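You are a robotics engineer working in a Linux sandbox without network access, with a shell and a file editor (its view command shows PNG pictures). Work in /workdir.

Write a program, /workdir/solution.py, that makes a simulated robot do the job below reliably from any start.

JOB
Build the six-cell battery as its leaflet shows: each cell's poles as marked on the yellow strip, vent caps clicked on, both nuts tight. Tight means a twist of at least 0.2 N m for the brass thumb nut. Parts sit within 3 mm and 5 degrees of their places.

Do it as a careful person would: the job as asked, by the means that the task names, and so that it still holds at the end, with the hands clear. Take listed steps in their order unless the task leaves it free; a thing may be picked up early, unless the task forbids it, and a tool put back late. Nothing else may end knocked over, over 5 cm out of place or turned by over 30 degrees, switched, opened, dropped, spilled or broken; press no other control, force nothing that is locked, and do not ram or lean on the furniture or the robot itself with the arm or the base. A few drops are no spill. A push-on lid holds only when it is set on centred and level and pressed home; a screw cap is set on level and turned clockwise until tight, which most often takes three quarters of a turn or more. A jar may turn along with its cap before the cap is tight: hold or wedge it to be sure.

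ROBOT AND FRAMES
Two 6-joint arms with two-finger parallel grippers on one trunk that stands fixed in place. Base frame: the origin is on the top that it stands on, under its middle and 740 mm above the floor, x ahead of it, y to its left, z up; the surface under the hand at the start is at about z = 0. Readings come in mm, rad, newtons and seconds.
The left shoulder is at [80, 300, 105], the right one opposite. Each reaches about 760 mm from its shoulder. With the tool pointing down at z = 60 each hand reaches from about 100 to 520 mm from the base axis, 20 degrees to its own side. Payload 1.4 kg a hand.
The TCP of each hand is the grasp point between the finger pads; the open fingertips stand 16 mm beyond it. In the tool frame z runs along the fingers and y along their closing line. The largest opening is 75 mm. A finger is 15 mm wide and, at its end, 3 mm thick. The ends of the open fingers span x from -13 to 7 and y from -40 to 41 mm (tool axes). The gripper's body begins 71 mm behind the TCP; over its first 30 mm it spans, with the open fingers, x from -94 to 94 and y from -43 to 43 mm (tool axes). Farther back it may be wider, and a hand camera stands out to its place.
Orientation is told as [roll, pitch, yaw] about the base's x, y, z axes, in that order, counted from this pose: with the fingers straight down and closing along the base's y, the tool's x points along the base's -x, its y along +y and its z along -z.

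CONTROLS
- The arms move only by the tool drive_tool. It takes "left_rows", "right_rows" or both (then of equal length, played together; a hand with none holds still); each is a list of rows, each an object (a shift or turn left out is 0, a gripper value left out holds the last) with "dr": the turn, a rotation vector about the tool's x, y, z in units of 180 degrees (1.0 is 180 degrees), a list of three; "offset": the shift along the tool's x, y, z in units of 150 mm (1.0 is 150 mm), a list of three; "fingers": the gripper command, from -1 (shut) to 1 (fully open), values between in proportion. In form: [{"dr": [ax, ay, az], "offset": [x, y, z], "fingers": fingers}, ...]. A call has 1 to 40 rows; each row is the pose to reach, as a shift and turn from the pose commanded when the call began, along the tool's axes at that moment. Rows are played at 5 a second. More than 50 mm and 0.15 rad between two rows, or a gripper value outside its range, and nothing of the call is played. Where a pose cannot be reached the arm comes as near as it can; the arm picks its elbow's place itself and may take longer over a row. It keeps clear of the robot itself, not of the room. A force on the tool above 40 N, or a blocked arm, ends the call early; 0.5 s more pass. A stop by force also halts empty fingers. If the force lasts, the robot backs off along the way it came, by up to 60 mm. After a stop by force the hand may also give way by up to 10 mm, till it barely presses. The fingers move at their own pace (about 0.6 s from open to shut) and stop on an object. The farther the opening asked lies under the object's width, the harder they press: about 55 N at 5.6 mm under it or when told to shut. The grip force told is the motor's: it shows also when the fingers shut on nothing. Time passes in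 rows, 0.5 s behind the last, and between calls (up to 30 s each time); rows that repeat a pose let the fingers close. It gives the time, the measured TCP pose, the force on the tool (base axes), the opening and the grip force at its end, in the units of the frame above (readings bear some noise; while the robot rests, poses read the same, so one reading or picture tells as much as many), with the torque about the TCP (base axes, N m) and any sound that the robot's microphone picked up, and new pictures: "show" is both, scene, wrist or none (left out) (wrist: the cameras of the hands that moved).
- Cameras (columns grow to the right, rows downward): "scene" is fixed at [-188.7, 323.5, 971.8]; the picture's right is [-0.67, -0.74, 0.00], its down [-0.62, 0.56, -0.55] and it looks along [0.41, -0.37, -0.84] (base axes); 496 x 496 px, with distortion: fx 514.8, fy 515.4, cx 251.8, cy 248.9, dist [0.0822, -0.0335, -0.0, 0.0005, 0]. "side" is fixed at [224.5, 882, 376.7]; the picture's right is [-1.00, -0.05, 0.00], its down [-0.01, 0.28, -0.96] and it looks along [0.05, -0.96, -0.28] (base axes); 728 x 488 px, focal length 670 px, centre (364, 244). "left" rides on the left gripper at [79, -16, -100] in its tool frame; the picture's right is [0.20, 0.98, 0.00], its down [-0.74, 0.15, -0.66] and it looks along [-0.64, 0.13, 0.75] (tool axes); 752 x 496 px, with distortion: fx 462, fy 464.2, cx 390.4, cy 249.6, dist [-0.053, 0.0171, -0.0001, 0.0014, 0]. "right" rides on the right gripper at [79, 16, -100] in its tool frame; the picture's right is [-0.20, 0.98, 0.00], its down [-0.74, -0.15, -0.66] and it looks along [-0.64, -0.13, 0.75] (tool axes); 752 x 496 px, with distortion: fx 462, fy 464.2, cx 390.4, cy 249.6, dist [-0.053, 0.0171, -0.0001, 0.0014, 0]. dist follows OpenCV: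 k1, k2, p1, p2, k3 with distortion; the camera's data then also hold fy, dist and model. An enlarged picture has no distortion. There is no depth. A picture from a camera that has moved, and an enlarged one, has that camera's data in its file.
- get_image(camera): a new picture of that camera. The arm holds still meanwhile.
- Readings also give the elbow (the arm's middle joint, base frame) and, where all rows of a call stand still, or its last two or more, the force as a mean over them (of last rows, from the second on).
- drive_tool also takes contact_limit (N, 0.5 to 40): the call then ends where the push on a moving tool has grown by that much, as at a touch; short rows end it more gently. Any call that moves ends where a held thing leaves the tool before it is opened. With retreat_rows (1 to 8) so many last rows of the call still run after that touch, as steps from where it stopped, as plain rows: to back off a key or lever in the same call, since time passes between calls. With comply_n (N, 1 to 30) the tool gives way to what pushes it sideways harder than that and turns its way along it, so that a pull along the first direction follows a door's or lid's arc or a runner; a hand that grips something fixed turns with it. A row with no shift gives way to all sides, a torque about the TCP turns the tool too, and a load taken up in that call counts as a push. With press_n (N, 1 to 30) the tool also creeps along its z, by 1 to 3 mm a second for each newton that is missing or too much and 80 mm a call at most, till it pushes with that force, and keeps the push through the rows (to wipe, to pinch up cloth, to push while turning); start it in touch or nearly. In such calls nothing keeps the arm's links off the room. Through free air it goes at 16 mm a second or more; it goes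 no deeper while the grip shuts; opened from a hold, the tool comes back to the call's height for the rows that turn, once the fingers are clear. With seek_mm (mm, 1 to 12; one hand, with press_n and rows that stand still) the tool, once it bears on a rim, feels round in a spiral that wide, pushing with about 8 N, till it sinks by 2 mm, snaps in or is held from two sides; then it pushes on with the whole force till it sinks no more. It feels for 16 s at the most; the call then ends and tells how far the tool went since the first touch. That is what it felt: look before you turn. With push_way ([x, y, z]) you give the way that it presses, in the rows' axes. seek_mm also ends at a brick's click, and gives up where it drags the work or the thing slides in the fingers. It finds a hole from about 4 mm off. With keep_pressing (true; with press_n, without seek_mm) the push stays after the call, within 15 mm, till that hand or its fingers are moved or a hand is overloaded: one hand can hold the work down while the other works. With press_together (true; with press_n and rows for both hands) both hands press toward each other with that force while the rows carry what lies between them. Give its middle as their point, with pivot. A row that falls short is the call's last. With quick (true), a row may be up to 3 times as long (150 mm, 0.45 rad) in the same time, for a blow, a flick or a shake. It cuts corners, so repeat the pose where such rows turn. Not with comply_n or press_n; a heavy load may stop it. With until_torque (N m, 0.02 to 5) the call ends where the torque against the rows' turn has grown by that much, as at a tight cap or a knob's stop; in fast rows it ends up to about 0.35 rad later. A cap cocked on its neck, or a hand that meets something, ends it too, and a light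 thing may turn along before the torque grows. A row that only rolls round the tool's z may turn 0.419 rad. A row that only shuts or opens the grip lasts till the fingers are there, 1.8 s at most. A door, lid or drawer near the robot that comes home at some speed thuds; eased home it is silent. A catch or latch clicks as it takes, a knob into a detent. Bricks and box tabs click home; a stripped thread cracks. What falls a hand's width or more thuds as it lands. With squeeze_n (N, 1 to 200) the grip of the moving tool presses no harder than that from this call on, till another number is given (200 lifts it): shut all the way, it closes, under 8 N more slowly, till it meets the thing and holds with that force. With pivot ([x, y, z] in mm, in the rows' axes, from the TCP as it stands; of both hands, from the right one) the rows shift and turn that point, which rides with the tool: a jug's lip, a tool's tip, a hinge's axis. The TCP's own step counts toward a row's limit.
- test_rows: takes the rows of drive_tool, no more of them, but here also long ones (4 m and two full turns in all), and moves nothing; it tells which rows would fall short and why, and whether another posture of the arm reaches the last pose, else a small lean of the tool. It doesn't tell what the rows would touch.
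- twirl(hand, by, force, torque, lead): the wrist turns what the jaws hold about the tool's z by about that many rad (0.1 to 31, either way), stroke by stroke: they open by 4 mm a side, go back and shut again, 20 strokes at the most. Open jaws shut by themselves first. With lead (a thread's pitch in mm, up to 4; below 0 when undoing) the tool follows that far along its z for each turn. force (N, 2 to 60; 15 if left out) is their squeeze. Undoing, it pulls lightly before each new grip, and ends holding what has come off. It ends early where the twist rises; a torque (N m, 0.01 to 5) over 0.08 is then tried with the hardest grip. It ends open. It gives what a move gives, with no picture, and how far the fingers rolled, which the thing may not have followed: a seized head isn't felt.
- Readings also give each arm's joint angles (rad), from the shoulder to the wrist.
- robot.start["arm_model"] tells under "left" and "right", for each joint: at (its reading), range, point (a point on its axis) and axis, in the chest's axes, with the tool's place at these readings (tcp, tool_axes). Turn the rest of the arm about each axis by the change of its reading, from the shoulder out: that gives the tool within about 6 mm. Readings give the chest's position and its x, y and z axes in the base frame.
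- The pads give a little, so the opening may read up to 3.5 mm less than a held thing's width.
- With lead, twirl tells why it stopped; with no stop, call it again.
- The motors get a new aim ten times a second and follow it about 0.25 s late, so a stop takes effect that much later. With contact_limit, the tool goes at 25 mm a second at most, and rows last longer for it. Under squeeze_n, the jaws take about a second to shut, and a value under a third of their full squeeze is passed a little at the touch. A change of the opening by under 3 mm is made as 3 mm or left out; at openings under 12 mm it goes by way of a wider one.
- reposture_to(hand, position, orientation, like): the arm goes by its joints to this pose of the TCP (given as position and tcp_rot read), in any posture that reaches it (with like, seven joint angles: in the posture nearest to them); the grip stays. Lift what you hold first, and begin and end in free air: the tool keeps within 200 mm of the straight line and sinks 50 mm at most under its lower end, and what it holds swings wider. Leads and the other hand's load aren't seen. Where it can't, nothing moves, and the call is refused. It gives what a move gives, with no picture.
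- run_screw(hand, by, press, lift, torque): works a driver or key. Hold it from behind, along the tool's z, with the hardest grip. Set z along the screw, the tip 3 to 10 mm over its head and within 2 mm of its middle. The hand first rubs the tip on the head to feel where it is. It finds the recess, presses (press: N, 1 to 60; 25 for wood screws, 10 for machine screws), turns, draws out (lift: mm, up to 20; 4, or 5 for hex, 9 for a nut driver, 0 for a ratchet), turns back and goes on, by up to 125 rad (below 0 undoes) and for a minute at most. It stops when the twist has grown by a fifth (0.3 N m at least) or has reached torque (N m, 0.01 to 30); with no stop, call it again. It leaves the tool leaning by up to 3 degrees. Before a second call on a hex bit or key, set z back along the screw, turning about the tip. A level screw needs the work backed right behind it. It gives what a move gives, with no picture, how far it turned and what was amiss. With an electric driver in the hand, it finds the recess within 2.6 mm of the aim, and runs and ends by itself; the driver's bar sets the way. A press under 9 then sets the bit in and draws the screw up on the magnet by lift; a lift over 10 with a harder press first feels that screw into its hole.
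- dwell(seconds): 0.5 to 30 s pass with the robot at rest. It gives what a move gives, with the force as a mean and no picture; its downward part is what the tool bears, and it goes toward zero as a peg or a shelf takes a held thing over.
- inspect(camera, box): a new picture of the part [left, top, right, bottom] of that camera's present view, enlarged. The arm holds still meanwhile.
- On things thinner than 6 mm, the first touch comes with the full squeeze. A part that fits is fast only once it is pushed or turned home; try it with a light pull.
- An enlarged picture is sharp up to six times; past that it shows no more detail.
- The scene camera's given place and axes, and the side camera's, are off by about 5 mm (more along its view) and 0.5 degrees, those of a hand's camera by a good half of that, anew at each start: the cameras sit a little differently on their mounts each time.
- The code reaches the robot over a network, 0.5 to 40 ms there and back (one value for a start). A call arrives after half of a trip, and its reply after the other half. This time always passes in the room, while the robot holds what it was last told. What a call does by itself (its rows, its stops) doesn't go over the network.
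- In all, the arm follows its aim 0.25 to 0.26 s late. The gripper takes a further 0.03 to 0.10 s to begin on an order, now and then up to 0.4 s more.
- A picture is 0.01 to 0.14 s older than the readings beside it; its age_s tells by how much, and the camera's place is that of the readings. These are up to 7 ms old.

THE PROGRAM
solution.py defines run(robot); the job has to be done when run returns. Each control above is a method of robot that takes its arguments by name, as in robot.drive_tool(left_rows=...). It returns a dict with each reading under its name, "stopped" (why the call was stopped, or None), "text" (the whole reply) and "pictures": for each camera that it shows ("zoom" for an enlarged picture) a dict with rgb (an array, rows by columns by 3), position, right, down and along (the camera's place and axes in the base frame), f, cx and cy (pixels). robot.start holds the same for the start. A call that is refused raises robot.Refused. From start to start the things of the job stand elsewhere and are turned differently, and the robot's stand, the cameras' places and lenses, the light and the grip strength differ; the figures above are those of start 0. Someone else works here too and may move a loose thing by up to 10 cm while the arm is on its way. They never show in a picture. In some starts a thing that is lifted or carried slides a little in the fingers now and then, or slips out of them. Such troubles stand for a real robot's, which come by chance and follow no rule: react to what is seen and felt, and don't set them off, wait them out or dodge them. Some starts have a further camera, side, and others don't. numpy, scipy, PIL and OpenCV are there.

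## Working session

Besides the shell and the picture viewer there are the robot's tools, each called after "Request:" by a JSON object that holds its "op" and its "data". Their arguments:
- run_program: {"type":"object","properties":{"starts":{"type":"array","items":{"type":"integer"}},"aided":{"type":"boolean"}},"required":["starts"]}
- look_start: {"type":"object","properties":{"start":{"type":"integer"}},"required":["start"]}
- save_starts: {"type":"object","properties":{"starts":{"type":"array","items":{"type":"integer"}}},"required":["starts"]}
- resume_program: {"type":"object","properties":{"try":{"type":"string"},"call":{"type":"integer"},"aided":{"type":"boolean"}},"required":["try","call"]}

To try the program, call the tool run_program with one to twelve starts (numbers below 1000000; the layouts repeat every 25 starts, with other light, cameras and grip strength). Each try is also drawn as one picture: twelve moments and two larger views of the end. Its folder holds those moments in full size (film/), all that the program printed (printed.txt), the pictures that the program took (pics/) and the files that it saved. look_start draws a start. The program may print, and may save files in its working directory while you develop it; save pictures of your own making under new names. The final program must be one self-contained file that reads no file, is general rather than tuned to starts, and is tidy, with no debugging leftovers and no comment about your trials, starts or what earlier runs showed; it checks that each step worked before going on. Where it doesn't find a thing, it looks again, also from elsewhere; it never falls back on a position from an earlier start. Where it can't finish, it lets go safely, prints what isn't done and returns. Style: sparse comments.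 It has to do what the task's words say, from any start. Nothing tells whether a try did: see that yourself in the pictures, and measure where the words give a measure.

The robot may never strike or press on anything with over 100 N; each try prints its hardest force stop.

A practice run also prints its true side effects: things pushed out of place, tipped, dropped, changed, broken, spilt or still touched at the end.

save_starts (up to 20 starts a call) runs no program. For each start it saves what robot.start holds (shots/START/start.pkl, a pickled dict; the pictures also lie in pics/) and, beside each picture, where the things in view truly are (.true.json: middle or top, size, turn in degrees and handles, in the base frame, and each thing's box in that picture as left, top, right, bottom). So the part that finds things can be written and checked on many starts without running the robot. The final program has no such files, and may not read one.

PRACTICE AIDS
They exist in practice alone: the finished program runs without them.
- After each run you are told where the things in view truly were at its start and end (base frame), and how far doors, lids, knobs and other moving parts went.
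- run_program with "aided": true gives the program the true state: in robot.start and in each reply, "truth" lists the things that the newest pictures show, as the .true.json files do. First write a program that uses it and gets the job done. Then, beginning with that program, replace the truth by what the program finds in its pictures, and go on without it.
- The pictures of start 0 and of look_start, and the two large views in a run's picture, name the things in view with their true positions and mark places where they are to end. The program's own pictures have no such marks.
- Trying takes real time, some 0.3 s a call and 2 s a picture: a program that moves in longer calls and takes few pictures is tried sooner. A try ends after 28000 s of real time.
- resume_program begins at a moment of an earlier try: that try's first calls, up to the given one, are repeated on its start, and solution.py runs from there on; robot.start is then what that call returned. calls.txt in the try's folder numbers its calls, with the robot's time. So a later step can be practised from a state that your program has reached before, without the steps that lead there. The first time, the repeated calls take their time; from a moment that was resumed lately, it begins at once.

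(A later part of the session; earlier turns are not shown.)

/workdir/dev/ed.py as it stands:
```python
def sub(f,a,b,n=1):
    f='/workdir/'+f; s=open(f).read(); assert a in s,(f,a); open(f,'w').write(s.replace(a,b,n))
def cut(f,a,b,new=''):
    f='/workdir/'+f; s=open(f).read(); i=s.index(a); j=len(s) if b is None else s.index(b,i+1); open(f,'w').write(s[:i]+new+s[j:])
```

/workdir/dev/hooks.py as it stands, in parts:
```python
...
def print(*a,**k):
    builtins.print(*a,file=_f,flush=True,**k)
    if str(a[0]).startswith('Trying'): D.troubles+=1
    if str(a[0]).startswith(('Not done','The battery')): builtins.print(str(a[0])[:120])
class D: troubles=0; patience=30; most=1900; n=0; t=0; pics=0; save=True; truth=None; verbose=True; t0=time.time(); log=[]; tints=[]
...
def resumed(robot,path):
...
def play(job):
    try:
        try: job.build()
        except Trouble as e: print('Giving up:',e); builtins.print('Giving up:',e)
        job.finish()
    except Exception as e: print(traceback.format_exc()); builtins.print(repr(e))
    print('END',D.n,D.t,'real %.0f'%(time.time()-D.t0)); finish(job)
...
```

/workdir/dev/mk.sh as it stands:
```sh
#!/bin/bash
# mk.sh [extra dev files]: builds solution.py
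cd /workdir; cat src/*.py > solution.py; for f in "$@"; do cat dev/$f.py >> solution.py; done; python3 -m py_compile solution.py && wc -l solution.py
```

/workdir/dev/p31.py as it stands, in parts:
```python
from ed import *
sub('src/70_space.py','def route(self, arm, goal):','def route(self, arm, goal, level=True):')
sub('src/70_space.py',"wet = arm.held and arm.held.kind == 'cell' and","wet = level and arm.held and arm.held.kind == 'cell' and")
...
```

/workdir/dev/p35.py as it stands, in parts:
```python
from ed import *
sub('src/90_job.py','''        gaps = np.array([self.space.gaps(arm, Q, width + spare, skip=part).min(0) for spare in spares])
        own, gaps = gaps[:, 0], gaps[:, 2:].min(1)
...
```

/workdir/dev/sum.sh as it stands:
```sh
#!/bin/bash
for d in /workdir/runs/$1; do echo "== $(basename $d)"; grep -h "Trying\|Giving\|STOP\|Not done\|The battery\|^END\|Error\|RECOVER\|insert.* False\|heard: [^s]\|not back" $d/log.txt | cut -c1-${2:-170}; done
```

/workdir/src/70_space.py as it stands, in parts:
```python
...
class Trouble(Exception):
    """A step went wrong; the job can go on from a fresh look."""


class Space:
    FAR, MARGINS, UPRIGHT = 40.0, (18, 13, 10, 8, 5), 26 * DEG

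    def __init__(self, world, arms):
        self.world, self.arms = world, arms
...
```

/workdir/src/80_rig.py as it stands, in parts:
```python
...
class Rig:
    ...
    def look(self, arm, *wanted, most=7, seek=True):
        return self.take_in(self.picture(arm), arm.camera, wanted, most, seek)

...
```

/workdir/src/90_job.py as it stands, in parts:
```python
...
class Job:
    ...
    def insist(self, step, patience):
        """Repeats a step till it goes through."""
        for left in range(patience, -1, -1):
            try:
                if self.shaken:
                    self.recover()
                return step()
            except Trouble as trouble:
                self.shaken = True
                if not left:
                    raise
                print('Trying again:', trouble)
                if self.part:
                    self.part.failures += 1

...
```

```bash
cd /workdir/dev; cat > p36.py <<'E'
from ed import *
sub('src/70_space.py','''    """A step went wrong; the job can go on from a fresh look."""

''','''    """A step went wrong; the job can go on from a fresh look."""


# Degenerate geometry shows as one of the last two.
SETBACKS = Trouble, ValueError, IndexError

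''')
sub('src/90_job.py','''            except Trouble as trouble:
                self.shaken = True''','''            except SETBACKS as trouble:
                self.shaken = True''')
sub('src/90_job.py','''            except Trouble as trouble:
                print(f'The {arm.name} hand''','''            except SETBACKS as trouble:
                print(f'The {arm.name} hand''')
sub('src/90_job.py','''    except Trouble as trouble:
        print('Giving up''','''    except SETBACKS as trouble:
        print('Giving up''')
E
python3 p36.py; cd ..; ls runs/047_start221/job* runs/047_start223/job*; cat > dev/r_res.py <<'E'
def run(robot):
    D.most=75
    play(resumed(robot,'/workdir/runs/047_start221/job0029.pkl'))
E
grep ADVANCE runs/047_start221/log.txt; sed -n 1,14p src/70_space.py; sed -n 218,262p src/85_plan.py
```

```text
runs/047_start221/job0031.pkl
runs/047_start223/job0031.pkl
runs/047_start223/job0058.pkl
runs/047_start223/job0082.pkl
runs/047_start223/job0105.pkl
ADVANCE 31 t=65 cpu=20 done 0 things 20
    dump(s,'job%04d.pkl'%D.n); print('ADVANCE',D.n,'t=%.0f'%D.t,'cpu=%.0f'%time.process_time(),'done',sum(bool(p.part) for l in s.steps for p in l),'things',len(s.world.things)); return old(s)


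# ---------------------------------------------------------------- keeping clear

class Trouble(Exception):
    """A step went wrong; the job can go on from a fresh look."""


# Degenerate geometry shows as one of the last two.
SETBACKS = Trouble, ValueError, IndexError


class Space:
    FAR, MARGINS, UPRIGHT = 40.0, (18, 13, 10, 8, 5), 26 * DEG
        held = {arm: arm.held for arm in self.arms}
        for arm in self.arms:
            arm.held = None
            if lean(T) > 0.1:
                first = self.rate(arm, grips, T @ grips.turns, skip=part).min(0)
                Ts, _, extra = self.stands(part, move(T, part.shape.middle), True, self.TILTS[part.kind])
                costs.append((first + self.there(arm, part, grips, Ts, extra, np.isfinite(first))).min() + 10)
            elif np.isfinite(ends[arm]).any():
                costs.append((self.rate(arm, grips, T @ grips.turns, skip=part).min(0) + grips.costs + ends[arm]).min())
            arm.held = held[arm]
        return min(costs)

    def relay(self, arm, part, first, ends, limit=np.inf):
        """The best spot for setting a part down and taking it anew: the whole cost, the spot, and each grip's cost there."""
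        best, grips, odd = (limit, None, None), self.grips(part), part.fallen() or part is arm.held
        for upright in (True, False)[:1 + odd]:
            tilts = [(0, 0)] if not odd else self.TILTS[part.kind] if upright else self.LYING[:2 if part.kind == 'cell' else 4]
            for p in self.spots(part, 12 if odd else 8):
                Ts, rests, costs = self.stands(part, p, upright, tilts)
                there = self.there(arm, part, grips, Ts, costs, np.isfinite(first))
                sums, leans = (first + there).min(1) + 4 + 3 * part.moves, np.array([lean(T) for T in rests])
                for i in np.argsort(sums + 5 * leans)[:4 if upright else 2]:
                    if sums[i] + (1 if upright else 14) < best[0]:
                        spot = Place(part.kind, 'a free spot', None, Ts[i])
                        spot.rest = rests[i]
                        cost = sums[i] + min(self.afterward(part, rests[i], ends), 60 + 9 * leans[i] if odd and part.moves < 6 else np.inf)
                        best = min(best, (cost, spot, there[i]), key=lambda way: way[0])
            if best[0] < 45:
                break
        return best

    def choose(self, parts, places):
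        """The next move: its cost, an arm, a part, the places it may go to, and what each grip costs from there on."""
        idle, ends = {arm: 0.7 * (abs(arm.q - arm.rest).max() < 0.1) for arm in self.arms}, self.ends(places * (not self.askew))
        picks = {(arm, part): self.at_part(arm, part).min(0) + idle[arm] for arm in self.arms for part in parts}
        keys = sorted((key for key in picks if np.isfinite(picks[key]).any()), key=lambda key: picks[key].min())
        standing, fallen = ([key for key in keys if key[1].fallen() == down] for down in (False, True))
        ways = [((picks[arm, part] + ends[arm]).min(), arm, part, places, ends[arm]) for arm, part in standing]
        best = min(ways, key=lambda way: way[0], default=(np.inf,) * 5)
        for arm, part in fallen[:3] + standing[:2]:
            urgent = 20 * part.fallen()
            if best[0] + urgent > 9:
                cost, spot, there = self.relay(arm, part, picks[arm, part], ends, best[0] + urgent)
                best = (cost - urgent, arm, part, [spot], there) if spot else best
        return best
```

```bash
cd /workdir; sed -i 's/job0029/job0031/' dev/r_res.py; dev/mk.sh hooks r_res
```

```text
2677 solution.py
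```

Request:
{"op": "resume_program", "data": {"try": "047_start221", "call": 31}}

```text
start 221: the program ran to its end; ended at 152 s after 52 calls; force stops 0; side effects: none; picture: runs/048_start221/film.png
truly, at the start (base frame, mm): blue cell carrier middle [367.0, -143.0, 72.0], turned -94.0 degrees; wet cell middle [251.0, -253.0, 53.0], turned 117.0 degrees; wet cell middle [122.0, 135.0, 53.0], turned 23.0 degrees; wet cell middle [444.0, 148.0, 53.0], turned -178.0 degrees; wet cell middle [233.0, -69.0, 53.0], turned -68.0 degrees; wet cell middle [265.0, 174.0, 53.0], turned 17.0 degrees; wet cell middle [210.0, 238.0, 53.0], turned -1.0 degrees; cell link middle [365.0, -511.0, 12.0], turned -84.0 degrees; cell link middle [268.0, -377.0, 12.0], turned 74.0 degrees; cell link middle [159.0, -133.0, 12.0], turned -53.0 degrees; cell link middle [571.0, -464.0, 12.0], turned -63.0 degrees; cell link middle [252.0, -524.0, 12.0], turned 27.0 degrees; clear cover middle [469.0, -177.0, 20.0], turned -91.0 degrees; vent cap middle [499.0, -528.0, 8.0], turned -87.0 degrees; vent cap middle [183.0, -221.0, 8.0], turned -33.0 degrees; vent cap middle [306.0, -603.0, 8.0], turned -4.0 degrees
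truly, at the end (base frame, mm): blue cell carrier middle [367.0, -143.0, 72.0], turned -94.0 degrees; wet cell middle [251.0, -253.0, 53.0], turned 117.0 degrees; wet cell middle [368.0, -122.0, 61.0], turned -95.0 degrees; wet cell middle [444.0, 148.0, 53.0], turned -178.0 degrees; wet cell middle [362.0, -207.0, 61.0], turned -94.0 degrees; wet cell middle [265.0, 174.0, 53.0], turned 17.0 degrees; wet cell middle [210.0, 238.0, 53.0], turned -1.0 degrees; cell link middle [365.0, -511.0, 12.0], turned -84.0 degrees; cell link middle [268.0, -377.0, 12.0], turned 74.0 degrees; cell link middle [159.0, -133.0, 12.0], turned -53.0 degrees; cell link middle [571.0, -464.0, 12.0], turned -63.0 degrees; cell link middle [252.0, -524.0, 12.0], turned 27.0 degrees; clear cover middle [469.0, -177.0, 20.0], turned -91.0 degrees; vent cap middle [499.0, -528.0, 8.0], turned -87.0 degrees; vent cap middle [183.0, -221.0, 8.0], turned -33.0 degrees; vent cap middle [306.0, -603.0, 8.0], turned -4.0 degrees
SystemError('too long')
```

```bash
cd /workdir; dev/sum.sh '048*' 150; rm -rf bak/src_k; cp -r src bak/src_k; dev/mk.sh; python3 -m pyflakes solution.py 2>/dev/null; sed -n 1,30p solution.py; grep -n "open(\|pickle\|imread\|imwrite" solution.py
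```

```text
== 048_start221
    if D.n>D.most or D.troubles>D.patience or time.process_time()>1300: raise SystemError('too long')
SystemError: too long
END 83 152.4 real 121
2534 solution.py
"""Builds the six-cell battery: cells, vent caps, links, cover and thumb nuts, in the leaflet's order."""
import itertools

import cv2
import numpy as np

cv2.setNumThreads(1)
X, Y, Z = np.eye(3)
DEG = np.pi / 180


# ---------------------------------------------------------------- geometry

def turn(v):
    return cv2.Rodrigues(np.asarray(v, float))[0]


def turn_of(R):
    return cv2.Rodrigues(np.ascontiguousarray(R[:3, :3]))[0].ravel()


def pose(p=(0, 0, 0), R=None):
    T = np.eye(4)
    T[:3, 3] = p
    if R is not None:
        T[:3, :3] = R
    return T


def flat(x, y, yaw=0.0, z=0.0):
```

Request:
{"op": "run_program", "data": {"starts": [242,248,244,246,227,231]}}

```text
start 242: the program ran to its end; ended at 1981 s after 1125 calls; force stops 0; side effects: none; picture: runs/049_start242/film.png
truly, at the start (base frame, mm): blue cell carrier middle [250.0, -32.0, 72.0], turned -177.0 degrees; wet cell middle [125.0, -177.0, 53.0], turned -89.0 degrees; wet cell middle [339.0, 181.0, 53.0], turned -64.0 degrees; wet cell middle [268.0, 88.0, 53.0], turned -21.0 degrees; wet cell middle [52.0, 94.0, 53.0], turned -26.0 degrees; wet cell middle [302.0, -227.0, 53.0], turned 174.0 degrees; wet cell middle [481.0, 163.0, 53.0], turned 77.0 degrees; cell link middle [132.0, -561.0, 12.0], turned -174.0 degrees; cell link middle [420.0, -445.0, 12.0], turned -108.0 degrees; cell link middle [330.0, -129.0, 12.0], turned -106.0 degrees; cell link middle [307.0, -459.0, 12.0], turned -162.0 degrees; cell link middle [206.0, -247.0, 12.0], turned -78.0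 degrees; clear cover middle [468.0, -43.0, 20.0], turned 90.0 degrees; vent cap middle [466.0, -482.0, 8.0], turned -56.0 degrees; vent cap middle [396.0, -324.0, 8.0], turned 43.0 degrees; vent cap middle [52.0, -442.0, 8.0], turned -82.0 degrees
truly, at the end (base frame, mm): blue cell carrier middle [250.0, -32.0, 72.0], turned -177.0 degrees; wet cell middle [313.0, -28.0, 60.0], turned 3.0 degrees; wet cell middle [188.0, -36.0, 60.0], turned -176.0 degrees; wet cell middle [145.0, -39.0, 60.0], turned 3.0 degrees; wet cell middle [355.0, -27.0, 61.0], turned -177.0 degrees; wet cell middle [271.0, -32.0, 60.0], turned -177.0 degrees; wet cell middle [384.0, -495.0, 16.0], turned 34.0 degrees; cell link middle [209.0, -17.0, 108.0], turned 1.0 degrees; cell link middle [335.0, -46.0, 113.0], turned -177.0 degrees; cell link middle [167.0, -55.0, 112.0], turned -176.0 degrees; cell link middle [249.0, -51.0, 108.0], turned -178.0 degrees; clear cover middle [249.0, -33.0, 144.0], turned -177.0 degrees; vent cap middle [145.0, -39.0, 106.0], turned 132.0 degrees; vent cap middle [338.0, -495.0, 16.0], turned -90.0 degrees; vent cap middle [355.0, -27.0, 106.0], turned -1.0 degrees; vent cap middle [188.0, -36.0, 106.0], turned 53.0 degrees
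Trying again: the right arm fell short of its aim
Trying again: the right arm fell short of its aim
Trying again: the right arm fell short of its aim
Trying again: the right arm fell short of its aim
Trying again: the right arm fell short of its aim
Trying again: the right arm fell short of its aim
Trying again: link 3-4 does not sit right
Trying again: the link does not lie as it did
Trying again: the nut does not lie as it did
Trying again: the right arm was stopped: stopped in row 7 (right hand): the held thing left the tool; the commanded pose is now the measured one
The battery is built.

start 248: the program ran to its end; ended at 1672 s after 950 calls; force stops 0; side effects: none; picture: runs/049_start248/film.png
truly, at the start (base frame, mm): blue cell carrier middle [336.0, -168.0, 72.0], turned -83.0 degrees; wet cell middle [136.0, -167.0, 53.0], turned 82.0 degrees; wet cell middle [332.0, 227.0, 53.0], turned -81.0 degrees; wet cell middle [267.0, 54.0, 53.0], turned -135.0 degrees; wet cell middle [195.0, 107.0, 53.0], turned -154.0 degrees; wet cell middle [592.0, 165.0, 53.0], turned 85.0 degrees; wet cell middle [343.0, 47.0, 53.0], turned 16.0 degrees; cell link middle [477.0, -370.0, 12.0], turned -18.0 degrees; cell link middle [385.0, -451.0, 12.0], turned 165.0 degrees; cell link middle [332.0, -536.0, 12.0], turned 31.0 degrees; cell link middle [54.0, -511.0, 12.0], turned -105.0 degrees; cell link middle [174.0, -292.0, 12.0], turned -163.0 degrees; clear cover middle [465.0, -117.0, 20.0], turned 100.0 degrees; vent cap middle [452.0, -592.0, 8.0], turned -7.0 degrees; vent cap middle [235.0, -294.0, 8.0], turned 70.0 degrees; vent cap middle [202.0, -455.0, 8.0], turned -6.0 degrees
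truly, at the end (base frame, mm): blue cell carrier middle [335.0, -168.0, 72.0], turned -83.0 degrees; wet cell middle [327.0, -106.0, 61.0], turned 97.0 degrees; wet cell middle [348.0, -273.0, 60.0], turned 97.0 degrees; wet cell middle [333.0, -147.0, 61.0], turned -83.0 degrees; wet cell middle [322.0, -65.0, 61.0], turned -83.0 degrees; wet cell middle [338.0, -190.0, 60.0], turned 97.0 degrees; wet cell middle [343.0, -231.0, 60.0], turned -83.0 degrees; cell link middle [323.0, -212.0, 112.0], turned -82.0 degrees; cell link middle [362.0, -249.0, 112.0], turned -82.0 degrees; cell link middle [352.0, -166.0, 112.0], turned -83.0 degrees; cell link middle [342.0, -83.0, 113.0], turned 97.0 degrees; cell link middle [312.0, -129.0, 113.0], turned 98.0 degrees; clear cover middle [336.0, -167.0, 144.0], turned 97.0 degrees; vent cap middle [348.0, -273.0, 106.0], turned 94.0 degrees; vent cap middle [338.0, -190.0, 106.0], turned 141.0 degrees; vent cap middle [327.0, -106.0, 106.0], turned 83.0 degrees
Trying again: no free way for the left arm
Trying again: no free way for the left arm
Trying again: no free way for the left arm
Trying again: no free way for the left arm
The battery is built.

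start 244: the program ran to its end; ended at 1640 s after 968 calls; force stops 0; side effects: none; picture: runs/049_start244/film.png
truly, at the start (base frame, mm): blue cell carrier middle [344.0, 4.0, 72.0], turned -96.0 degrees; wet cell middle [123.0, 101.0, 53.0], turned -13.0 degrees; wet cell middle [248.0, 329.0, 53.0], turned -76.0 degrees; wet cell middle [270.0, 440.0, 53.0], turned -13.0 degrees; wet cell middle [385.0, 295.0, 53.0], turned -123.0 degrees; wet cell middle [153.0, 183.0, 53.0], turned 1.0 degrees; wet cell middle [462.0, 249.0, 53.0], turned -30.0 degrees; cell link middle [298.0, -272.0, 12.0], turned -118.0 degrees; cell link middle [150.0, -154.0, 12.0], turned 128.0 degrees; cell link middle [350.0, -361.0, 12.0], turned 146.0 degrees; cell link middle [235.0, -161.0, 12.0], turned -180.0 degrees; cell link middle [457.0, -203.0, 12.0], turned -45.0 degrees; clear cover middle [453.0, 2.0, 20.0], turned -88.0 degrees; vent cap middle [243.0, 112.0, 8.0], turned -109.0 degrees; vent cap middle [537.0, -307.0, 8.0], turned 124.0 degrees; vent cap middle [390.0, -256.0, 8.0], turned -135.0 degrees
truly, at the end (base frame, mm): blue cell carrier middle [344.0, 5.0, 72.0], turned -96.0 degrees; wet cell middle [338.0, -59.0, 60.0], turned -96.0 degrees; wet cell middle [333.0, -100.0, 60.0], turned 84.0 degrees; wet cell middle [355.0, 109.0, 61.0], turned -96.0 degrees; wet cell middle [350.0, 67.0, 60.0], turned 84.0 degrees; wet cell middle [347.0, 25.0, 60.0], turned -96.0 degrees; wet cell middle [342.0, -17.0, 60.0], turned 84.0 degrees; cell link middle [370.0, 86.0, 112.0], turned -96.0 degrees; cell link middle [353.0, -81.0, 112.0], turned 83.0 degrees; cell link middle [322.0, -35.0, 112.0], turned -96.0 degrees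; cell link middle [361.0, 3.0, 112.0], turned -96.0 degrees; cell link middle [331.0, 49.0, 112.0], turned 85.0 degrees; clear cover middle [344.0, 5.0, 144.0], turned -96.0 degrees; vent cap middle [342.0, -17.0, 106.0], turned -175.0 degrees; vent cap middle [338.0, -59.0, 106.0], turned 120.0 degrees; vent cap middle [333.0, -100.0, 106.0], turned 126.0 degrees
The battery is built.

start 246: the program ran to its end; ended at 1757 s after 1022 calls; force stops 0; side effects: none; picture: runs/049_start246/film.png
truly, at the start (base frame, mm): blue cell carrier middle [367.0, -143.0, 72.0], turned -94.0 degrees; wet cell middle [251.0, -253.0, 53.0], turned 117.0 degrees; wet cell middle [122.0, 135.0, 53.0], turned 23.0 degrees; wet cell middle [444.0, 148.0, 53.0], turned -178.0 degrees; wet cell middle [233.0, -69.0, 53.0], turned -68.0 degrees; wet cell middle [265.0, 174.0, 53.0], turned 17.0 degrees; wet cell middle [210.0, 238.0, 53.0], turned -1.0 degrees; cell link middle [365.0, -511.0, 12.0], turned -84.0 degrees; cell link middle [268.0, -377.0, 12.0], turned 74.0 degrees; cell link middle [159.0, -133.0, 12.0], turned -53.0 degrees; cell link middle [571.0, -464.0, 12.0], turned -63.0 degrees; cell link middle [252.0, -524.0, 12.0], turned 27.0 degrees; clear cover middle [469.0, -177.0, 20.0], turned -91.0 degrees; vent cap middle [499.0, -528.0, 8.0], turned -87.0 degrees; vent cap middle [183.0, -221.0, 8.0], turned -33.0 degrees; vent cap middle [306.0, -603.0, 8.0], turned -4.0 degrees
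truly, at the end (base frame, mm): blue cell carrier middle [367.0, -143.0, 72.0], turned -94.0 degrees; wet cell middle [359.0, -248.0, 60.0], turned 85.0 degrees; wet cell middle [368.0, -123.0, 61.0], turned -95.0 degrees; wet cell middle [371.0, -81.0, 61.0], turned 85.0 degrees; wet cell middle [362.0, -206.0, 60.0], turned -95.0 degrees; wet cell middle [375.0, -39.0, 61.0], turned -94.0 degrees; wet cell middle [365.0, -164.0, 60.0], turned 85.0 degrees; cell link middle [390.0, -61.0, 113.0], turned 85.0 degrees; cell link middle [384.0, -145.0, 113.0], turned 86.0 degrees; cell link middle [377.0, -230.0, 112.0], turned -95.0 degrees; cell link middle [352.0, -100.0, 112.0], turned 86.0 degrees; cell link middle [346.0, -184.0, 112.0], turned -94.0 degrees; clear cover middle [368.0, -143.0, 144.0], turned -95.0 degrees; vent cap middle [362.0, -206.0, 106.0], turned -65.0 degrees; vent cap middle [368.0, -123.0, 106.0], turned -130.0 degrees; vent cap middle [365.0, -164.0, 106.0], turned 83.0 degrees
Trying again: the left arm was stopped: stopped in row 5 (left hand): the held thing left the tool; the commanded pose is now the measured one
Trying again: the right arm was stopped: stopped in row 5 (right hand): the held thing left the tool; the commanded pose is now the measured one
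The battery is built.

start 227: the program ran to its end; ended at 1531 s after 898 calls; force stops 0; side effects: none; picture: runs/049_start227/film.png
truly, at the start (base frame, mm): blue cell carrier middle [360.0, -240.0, 72.0], turned -83.0 degrees; wet cell middle [203.0, -324.0, 53.0], turned -33.0 degrees; wet cell middle [135.0, -112.0, 53.0], turned 86.0 degrees; wet cell middle [244.0, -77.0, 53.0], turned -51.0 degrees; wet cell middle [230.0, -197.0, 53.0], turned -165.0 degrees; wet cell middle [335.0, -4.0, 53.0], turned -137.0 degrees; wet cell middle [466.0, 6.0, 53.0], turned -15.0 degrees; cell link middle [478.0, -563.0, 12.0], turned -143.0 degrees; cell link middle [388.0, -549.0, 12.0], turned 124.0 degrees; cell link middle [292.0, -461.0, 12.0], turned 16.0 degrees; cell link middle [318.0, -585.0, 12.0], turned -162.0 degrees; cell link middle [497.0, -448.0, 12.0], turned 60.0 degrees; clear cover middle [478.0, -210.0, 20.0], turned -95.0 degrees; vent cap middle [620.0, -596.0, 8.0], turned 145.0 degrees; vent cap middle [447.0, -448.0, 8.0], turned 53.0 degrees; vent cap middle [184.0, -600.0, 8.0], turned -162.0 degrees
truly, at the end (base frame, mm): blue cell carrier middle [360.0, -240.0, 72.0], turned -83.0 degrees; wet cell middle [363.0, -261.0, 61.0], turned 97.0 degrees; wet cell middle [352.0, -178.0, 61.0], turned 97.0 degrees; wet cell middle [358.0, -219.0, 60.0], turned -83.0 degrees; wet cell middle [373.0, -344.0, 60.0], turned 97.0 degrees; wet cell middle [347.0, -137.0, 61.0], turned -83.0 degrees; wet cell middle [369.0, -303.0, 60.0], turned -83.0 degrees; cell link middle [338.0, -200.0, 112.0], turned -82.0 degrees; cell link middle [388.0, -321.0, 112.0], turned 96.0 degrees; cell link middle [349.0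, -284.0, 112.0], turned -83.0 degrees; cell link middle [366.0, -155.0, 113.0], turned -82.0 degrees; cell link middle [378.0, -237.0, 113.0], turned -82.0 degrees; clear cover middle [361.0, -239.0, 144.0], turned -83.0 degrees; vent cap middle [373.0, -344.0, 106.0], turned -173.0 degrees; vent cap middle [358.0, -219.0, 106.0], turned 30.0 degrees; vent cap middle [363.0, -261.0, 106.0], turned -155.0 degrees
Trying again: the cap is not under the hand
Trying again: the cap does not lie as it did
Trying again: the cap does not lie as it did
The battery is built.

start 231: the program ran to its end; ended at 1739 s after 958 calls; force stops 0; side effects: none; picture: runs/049_start231/film.png
truly, at the start (base frame, mm): blue cell carrier middle [358.0, -267.0, 72.0], turned -91.0 degrees; wet cell middle [236.0, -298.0, 53.0], turned 89.0 degrees; wet cell middle [585.0, 8.0, 53.0], turned -37.0 degrees; wet cell middle [433.0, 124.0, 53.0], turned 7.0 degrees; wet cell middle [179.0, -67.0, 53.0], turned 26.0 degrees; wet cell middle [285.0, -62.0, 53.0], turned 81.0 degrees; wet cell middle [156.0, 31.0, 53.0], turned 86.0 degrees; cell link middle [144.0, -391.0, 12.0], turned -151.0 degrees; cell link middle [474.0, -534.0, 12.0], turned 168.0 degrees; cell link middle [407.0, -531.0, 12.0], turned -107.0 degrees; cell link middle [274.0, -598.0, 12.0], turned 70.0 degrees; cell link middle [218.0, -445.0, 12.0], turned -48.0 degrees; clear cover middle [464.0, -300.0, 20.0], turned -89.0 degrees; vent cap middle [217.0, -251.0, 8.0], turned 18.0 degrees; vent cap middle [183.0, -565.0, 8.0], turned 122.0 degrees; vent cap middle [387.0, -690.0, 8.0], turned 170.0 degrees
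truly, at the end (base frame, mm): blue cell carrier middle [358.0, -267.0, 72.0], turned -91.0 degrees; wet cell middle [360.0, -162.0, 61.0], turned -92.0 degrees; wet cell middle [357.0, -289.0, 60.0], turned 88.0 degrees; wet cell middle [355.0, -372.0, 60.0], turned 89.0 degrees; wet cell middle [357.0, -330.0, 60.0], turned -91.0 degrees; wet cell middle [359.0, -247.0, 60.0], turned -92.0 degrees; wet cell middle [359.0, -204.0, 61.0], turned 88.0 degrees; cell link middle [375.0, -269.0, 112.0], turned 88.0 degrees; cell link middle [342.0, -225.0, 112.0], turned -90.0 degrees; cell link middle [374.0, -351.0, 112.0], turned -91.0 degrees; cell link middle [378.0, -185.0, 113.0], turned -91.0 degrees; cell link middle [340.0, -309.0, 112.0], turned 89.0 degrees; clear cover middle [359.0, -268.0, 144.0], turned -91.0 degrees; vent cap middle [357.0, -330.0, 106.0], turned -65.0 degrees; vent cap middle [356.0, -372.0, 106.0], turned -148.0 degrees; vent cap middle [360.0, -162.0, 106.0], turned -102.0 degrees
Trying again: the cap is not under the hand
Trying again: the right arm was stopped: stopped in row 6 (right hand): the held thing left the tool; the commanded pose is now the measured one
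Trying again: the nut is not under the hand
Trying again: the nut does not lie as it did
Trying again: the nut does not lie as it did
The battery is built.
```

View /workdir/runs/049_start242/film.png

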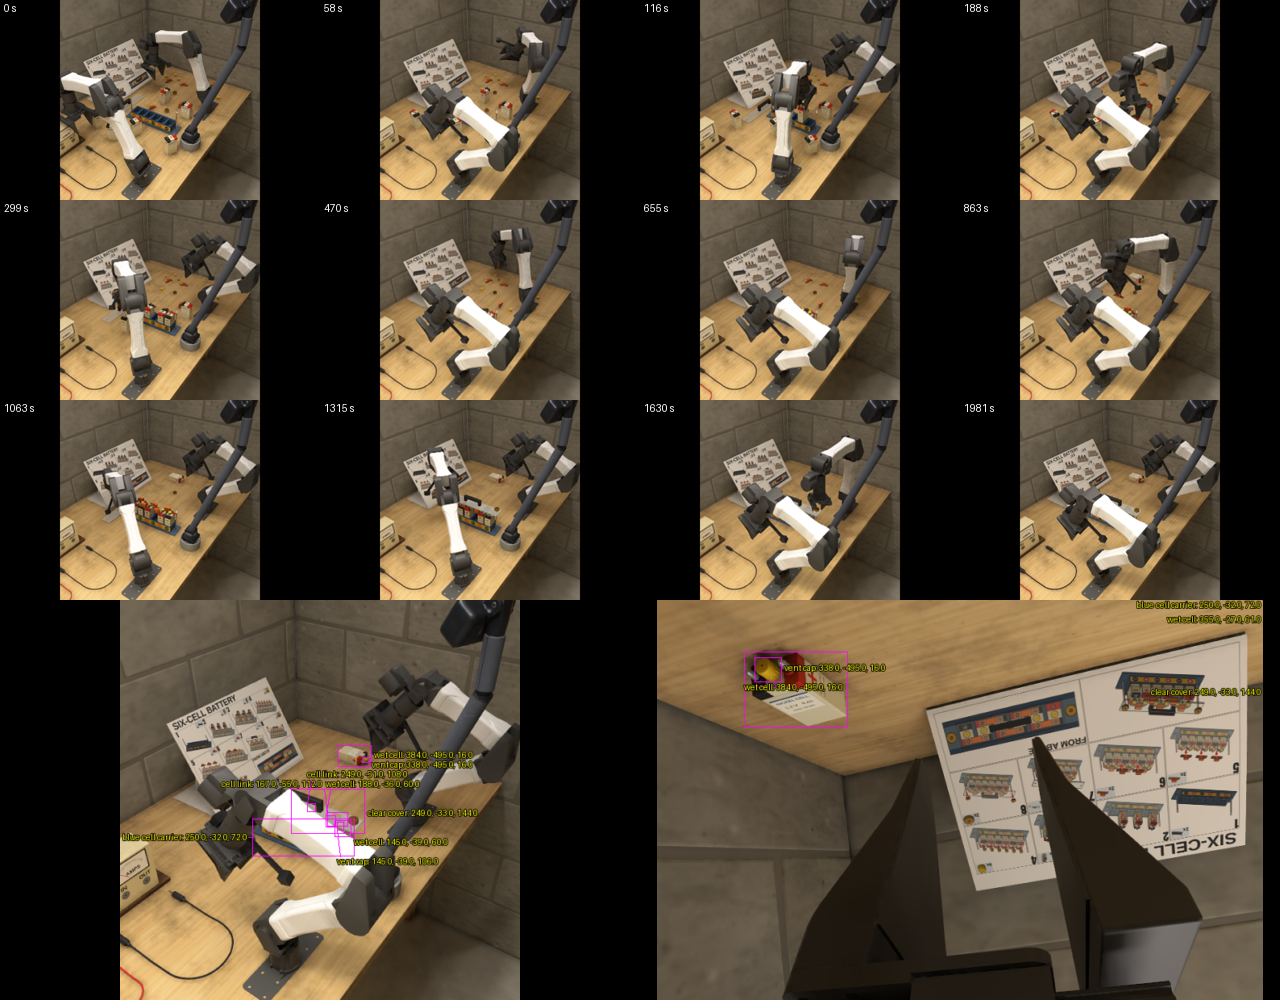

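```bash
cd /workdir/runs/049_start242; ls; ls pics | wc -l; ls film; head -5 calls.txt | cut -c1-250; cat printed.txt | cut -c1-120
```

```text
calls.txt
film
film.png
pics
printed.txt
solution.py
576
00_0s.png
01_58s.png
02_116s.png
03_188s.png
04_299s.png
05_470s.png
06_655s.png
07_863s.png
08_1063s.png
09_1315s.png
10_1630s.png
11_1981s.png
1 3.6 s drive_tool
2 5.3 s drive_tool
3 5.3 s get_image
4 8.0 s drive_tool
5 8.0 s get_image
Trying again: the right arm fell short of its aim
Trying again: the right arm fell short of its aim
Trying again: the right arm fell short of its aim
Trying again: the right arm fell short of its aim
Trying again: the right arm fell short of its aim
Trying again: the right arm fell short of its aim
Trying again: link 3-4 does not sit right
Trying again: the link does not lie as it did
Trying again: the nut does not lie as it did
Trying again: the right arm was stopped: stopped in row 7 (right hand): the held thing left the tool; the commanded pose
The battery is built.
```

```bash
cd /workdir; cat > dev/pm.py <<'E'
import sys,glob,os,cv2,numpy as np
d,t0,t1,cols,w=sys.argv[1],float(sys.argv[2]),float(sys.argv[3]),int(sys.argv[4]),int(sys.argv[5])
d='/workdir/runs/'+d
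calls=[l.split() for l in open(d+'/calls.txt') if l.split()[0].isdigit()]
cs=[c for c in calls if c[3] in('get_image','inspect')]
fs=sorted(glob.glob(d+'/pics/*.png'),key=lambda f:int(os.path.basename(f).split('_')[0])); fs=[f for f in fs if not os.path.basename(f).startswith('000')]
print(len(cs),len(fs))
ims=[]
for c,f in list(zip(cs[::-1],fs[::-1]))[::-1]:
    if t0<=float(c[1])<=t1 and (len(sys.argv)<7 or sys.argv[6] in f):
        im=cv2.imread(f); im=cv2.resize(im,(w,w*2//3),interpolation=cv2.INTER_AREA)
        cv2.putText(im,'%s %ss %s'%(c[0],c[1],os.path.basename(f)[:-4]),(3,14),0,.45,(0,255,255),1,cv2.LINE_AA); ims.append(im)
while len(ims)%cols: ims.append(ims[0]*0)
cv2.imwrite('/workdir/dev/m1.png',np.vstack([np.hstack(ims[i:i+cols]) for i in range(0,len(ims),cols)])); print(len(ims))
E
python3 dev/pm.py 049_start242 620 800 7 270
```

```text
284 284
35
```

View /workdir/dev/m1.png

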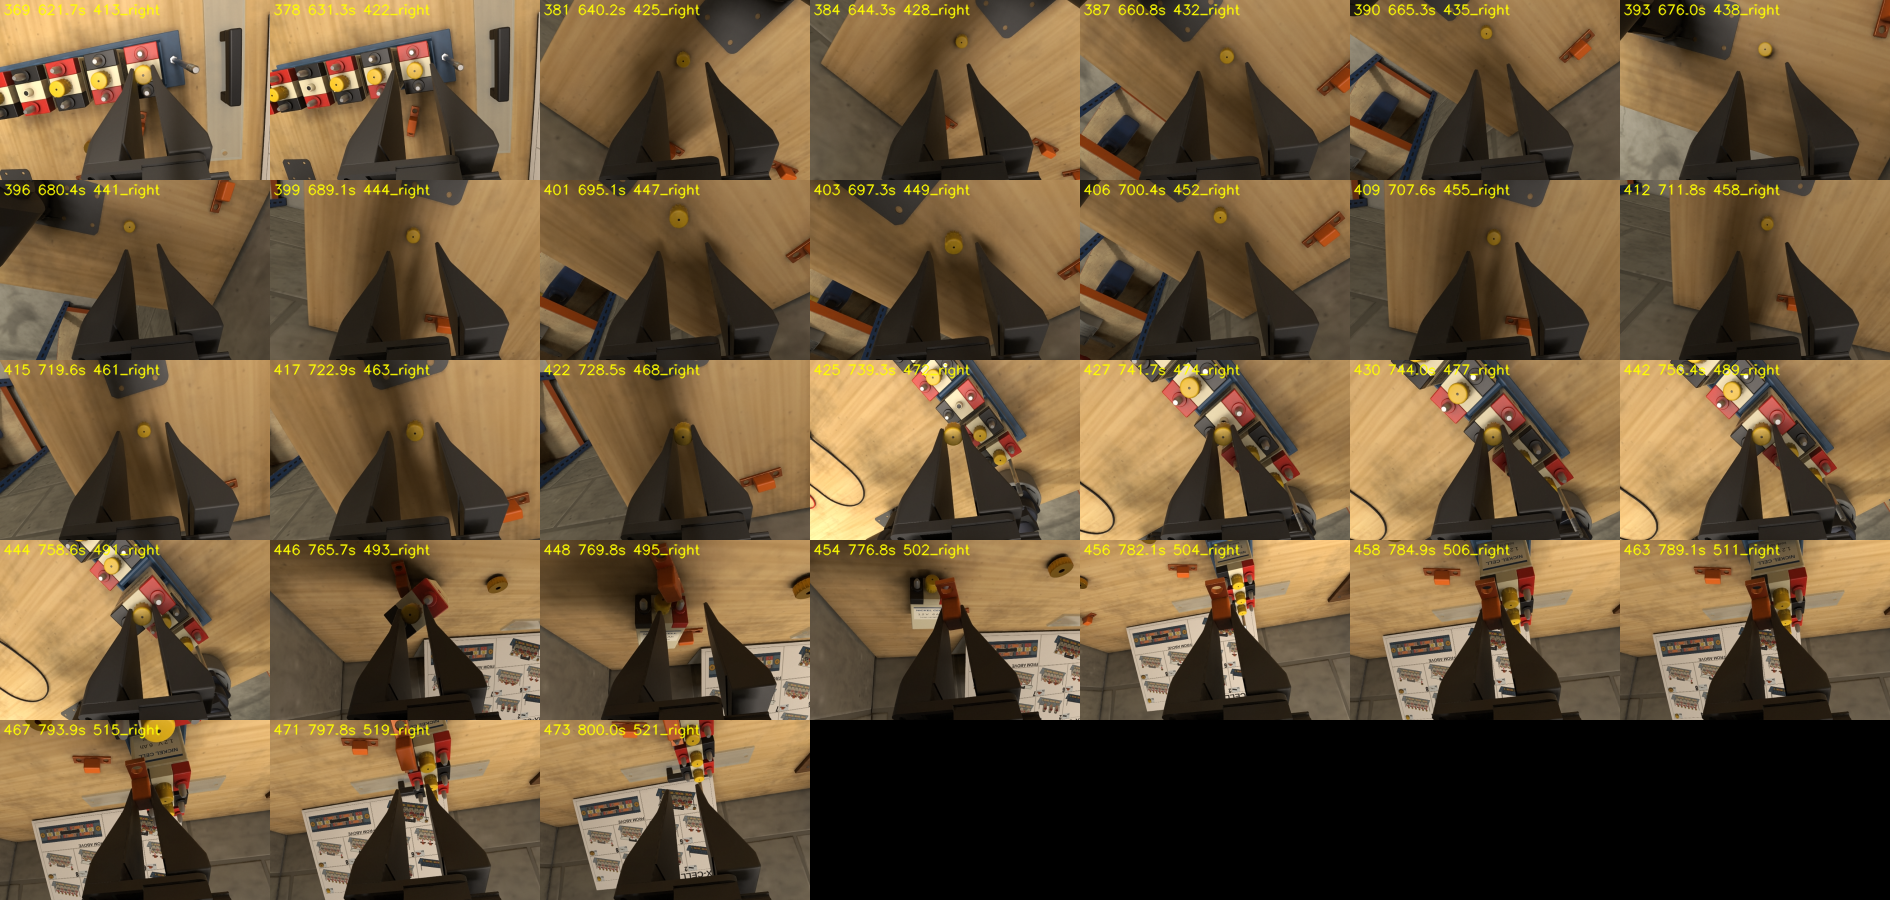

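```bash
cd /workdir; sed -n 426,448p runs/049_start242/calls.txt | tr '\n' ';'; cd runs/049_start242/pics; cat 489_right.json | head -c 900; python3 - <<'E'
import cv2,numpy as np
ims=[cv2.resize(cv2.imread(f'{n}_right.png')[90:330,260:540],None,fx=2.2,fy=2.2,interpolation=cv2.INTER_CUBIC) for n in (468,474,477,489,491,493)]
cv2.imwrite('/workdir/dev/m1.png',np.vstack([np.hstack(ims[:3]),np.hstack(ims[3:])]))
E
```

```text
426 741.7 s drive_tool;427 741.7 s get_image;428 743.0 s drive_tool;429 743.9 s drive_tool;430 744.0 s get_image;431 746.2 s drive_tool;432 747.2 s drive_tool;433 748.1 s drive_tool;434 749.0 s drive_tool;435 750.0 s drive_tool;436 751.1 s drive_tool;437 751.9 s drive_tool;438 753.0 s drive_tool;439 753.9 s drive_tool;440 754.9 s drive_tool;441 756.4 s drive_tool;442 756.4 s get_image;443 758.5 s drive_tool;444 758.6 s get_image;445 765.7 s drive_tool;446 765.7 s get_image;447 769.8 s drive_tool;448 769.8 s get_image;{"position": [281.2, -66.3, 267.0], "right": [-0.5948, -0.803, 0.0372], "down": [-0.7186, 0.5519, 0.423], "along": [-0.3602, 0.2248, -0.9053], "f": 462.0, "cx": 390.4, "cy": 249.6, "fy": 464.2, "dist": [-0.053, 0.0171, -0.0001, 0.0014, 0], "model": "radial", "age_s": 0.077}
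```

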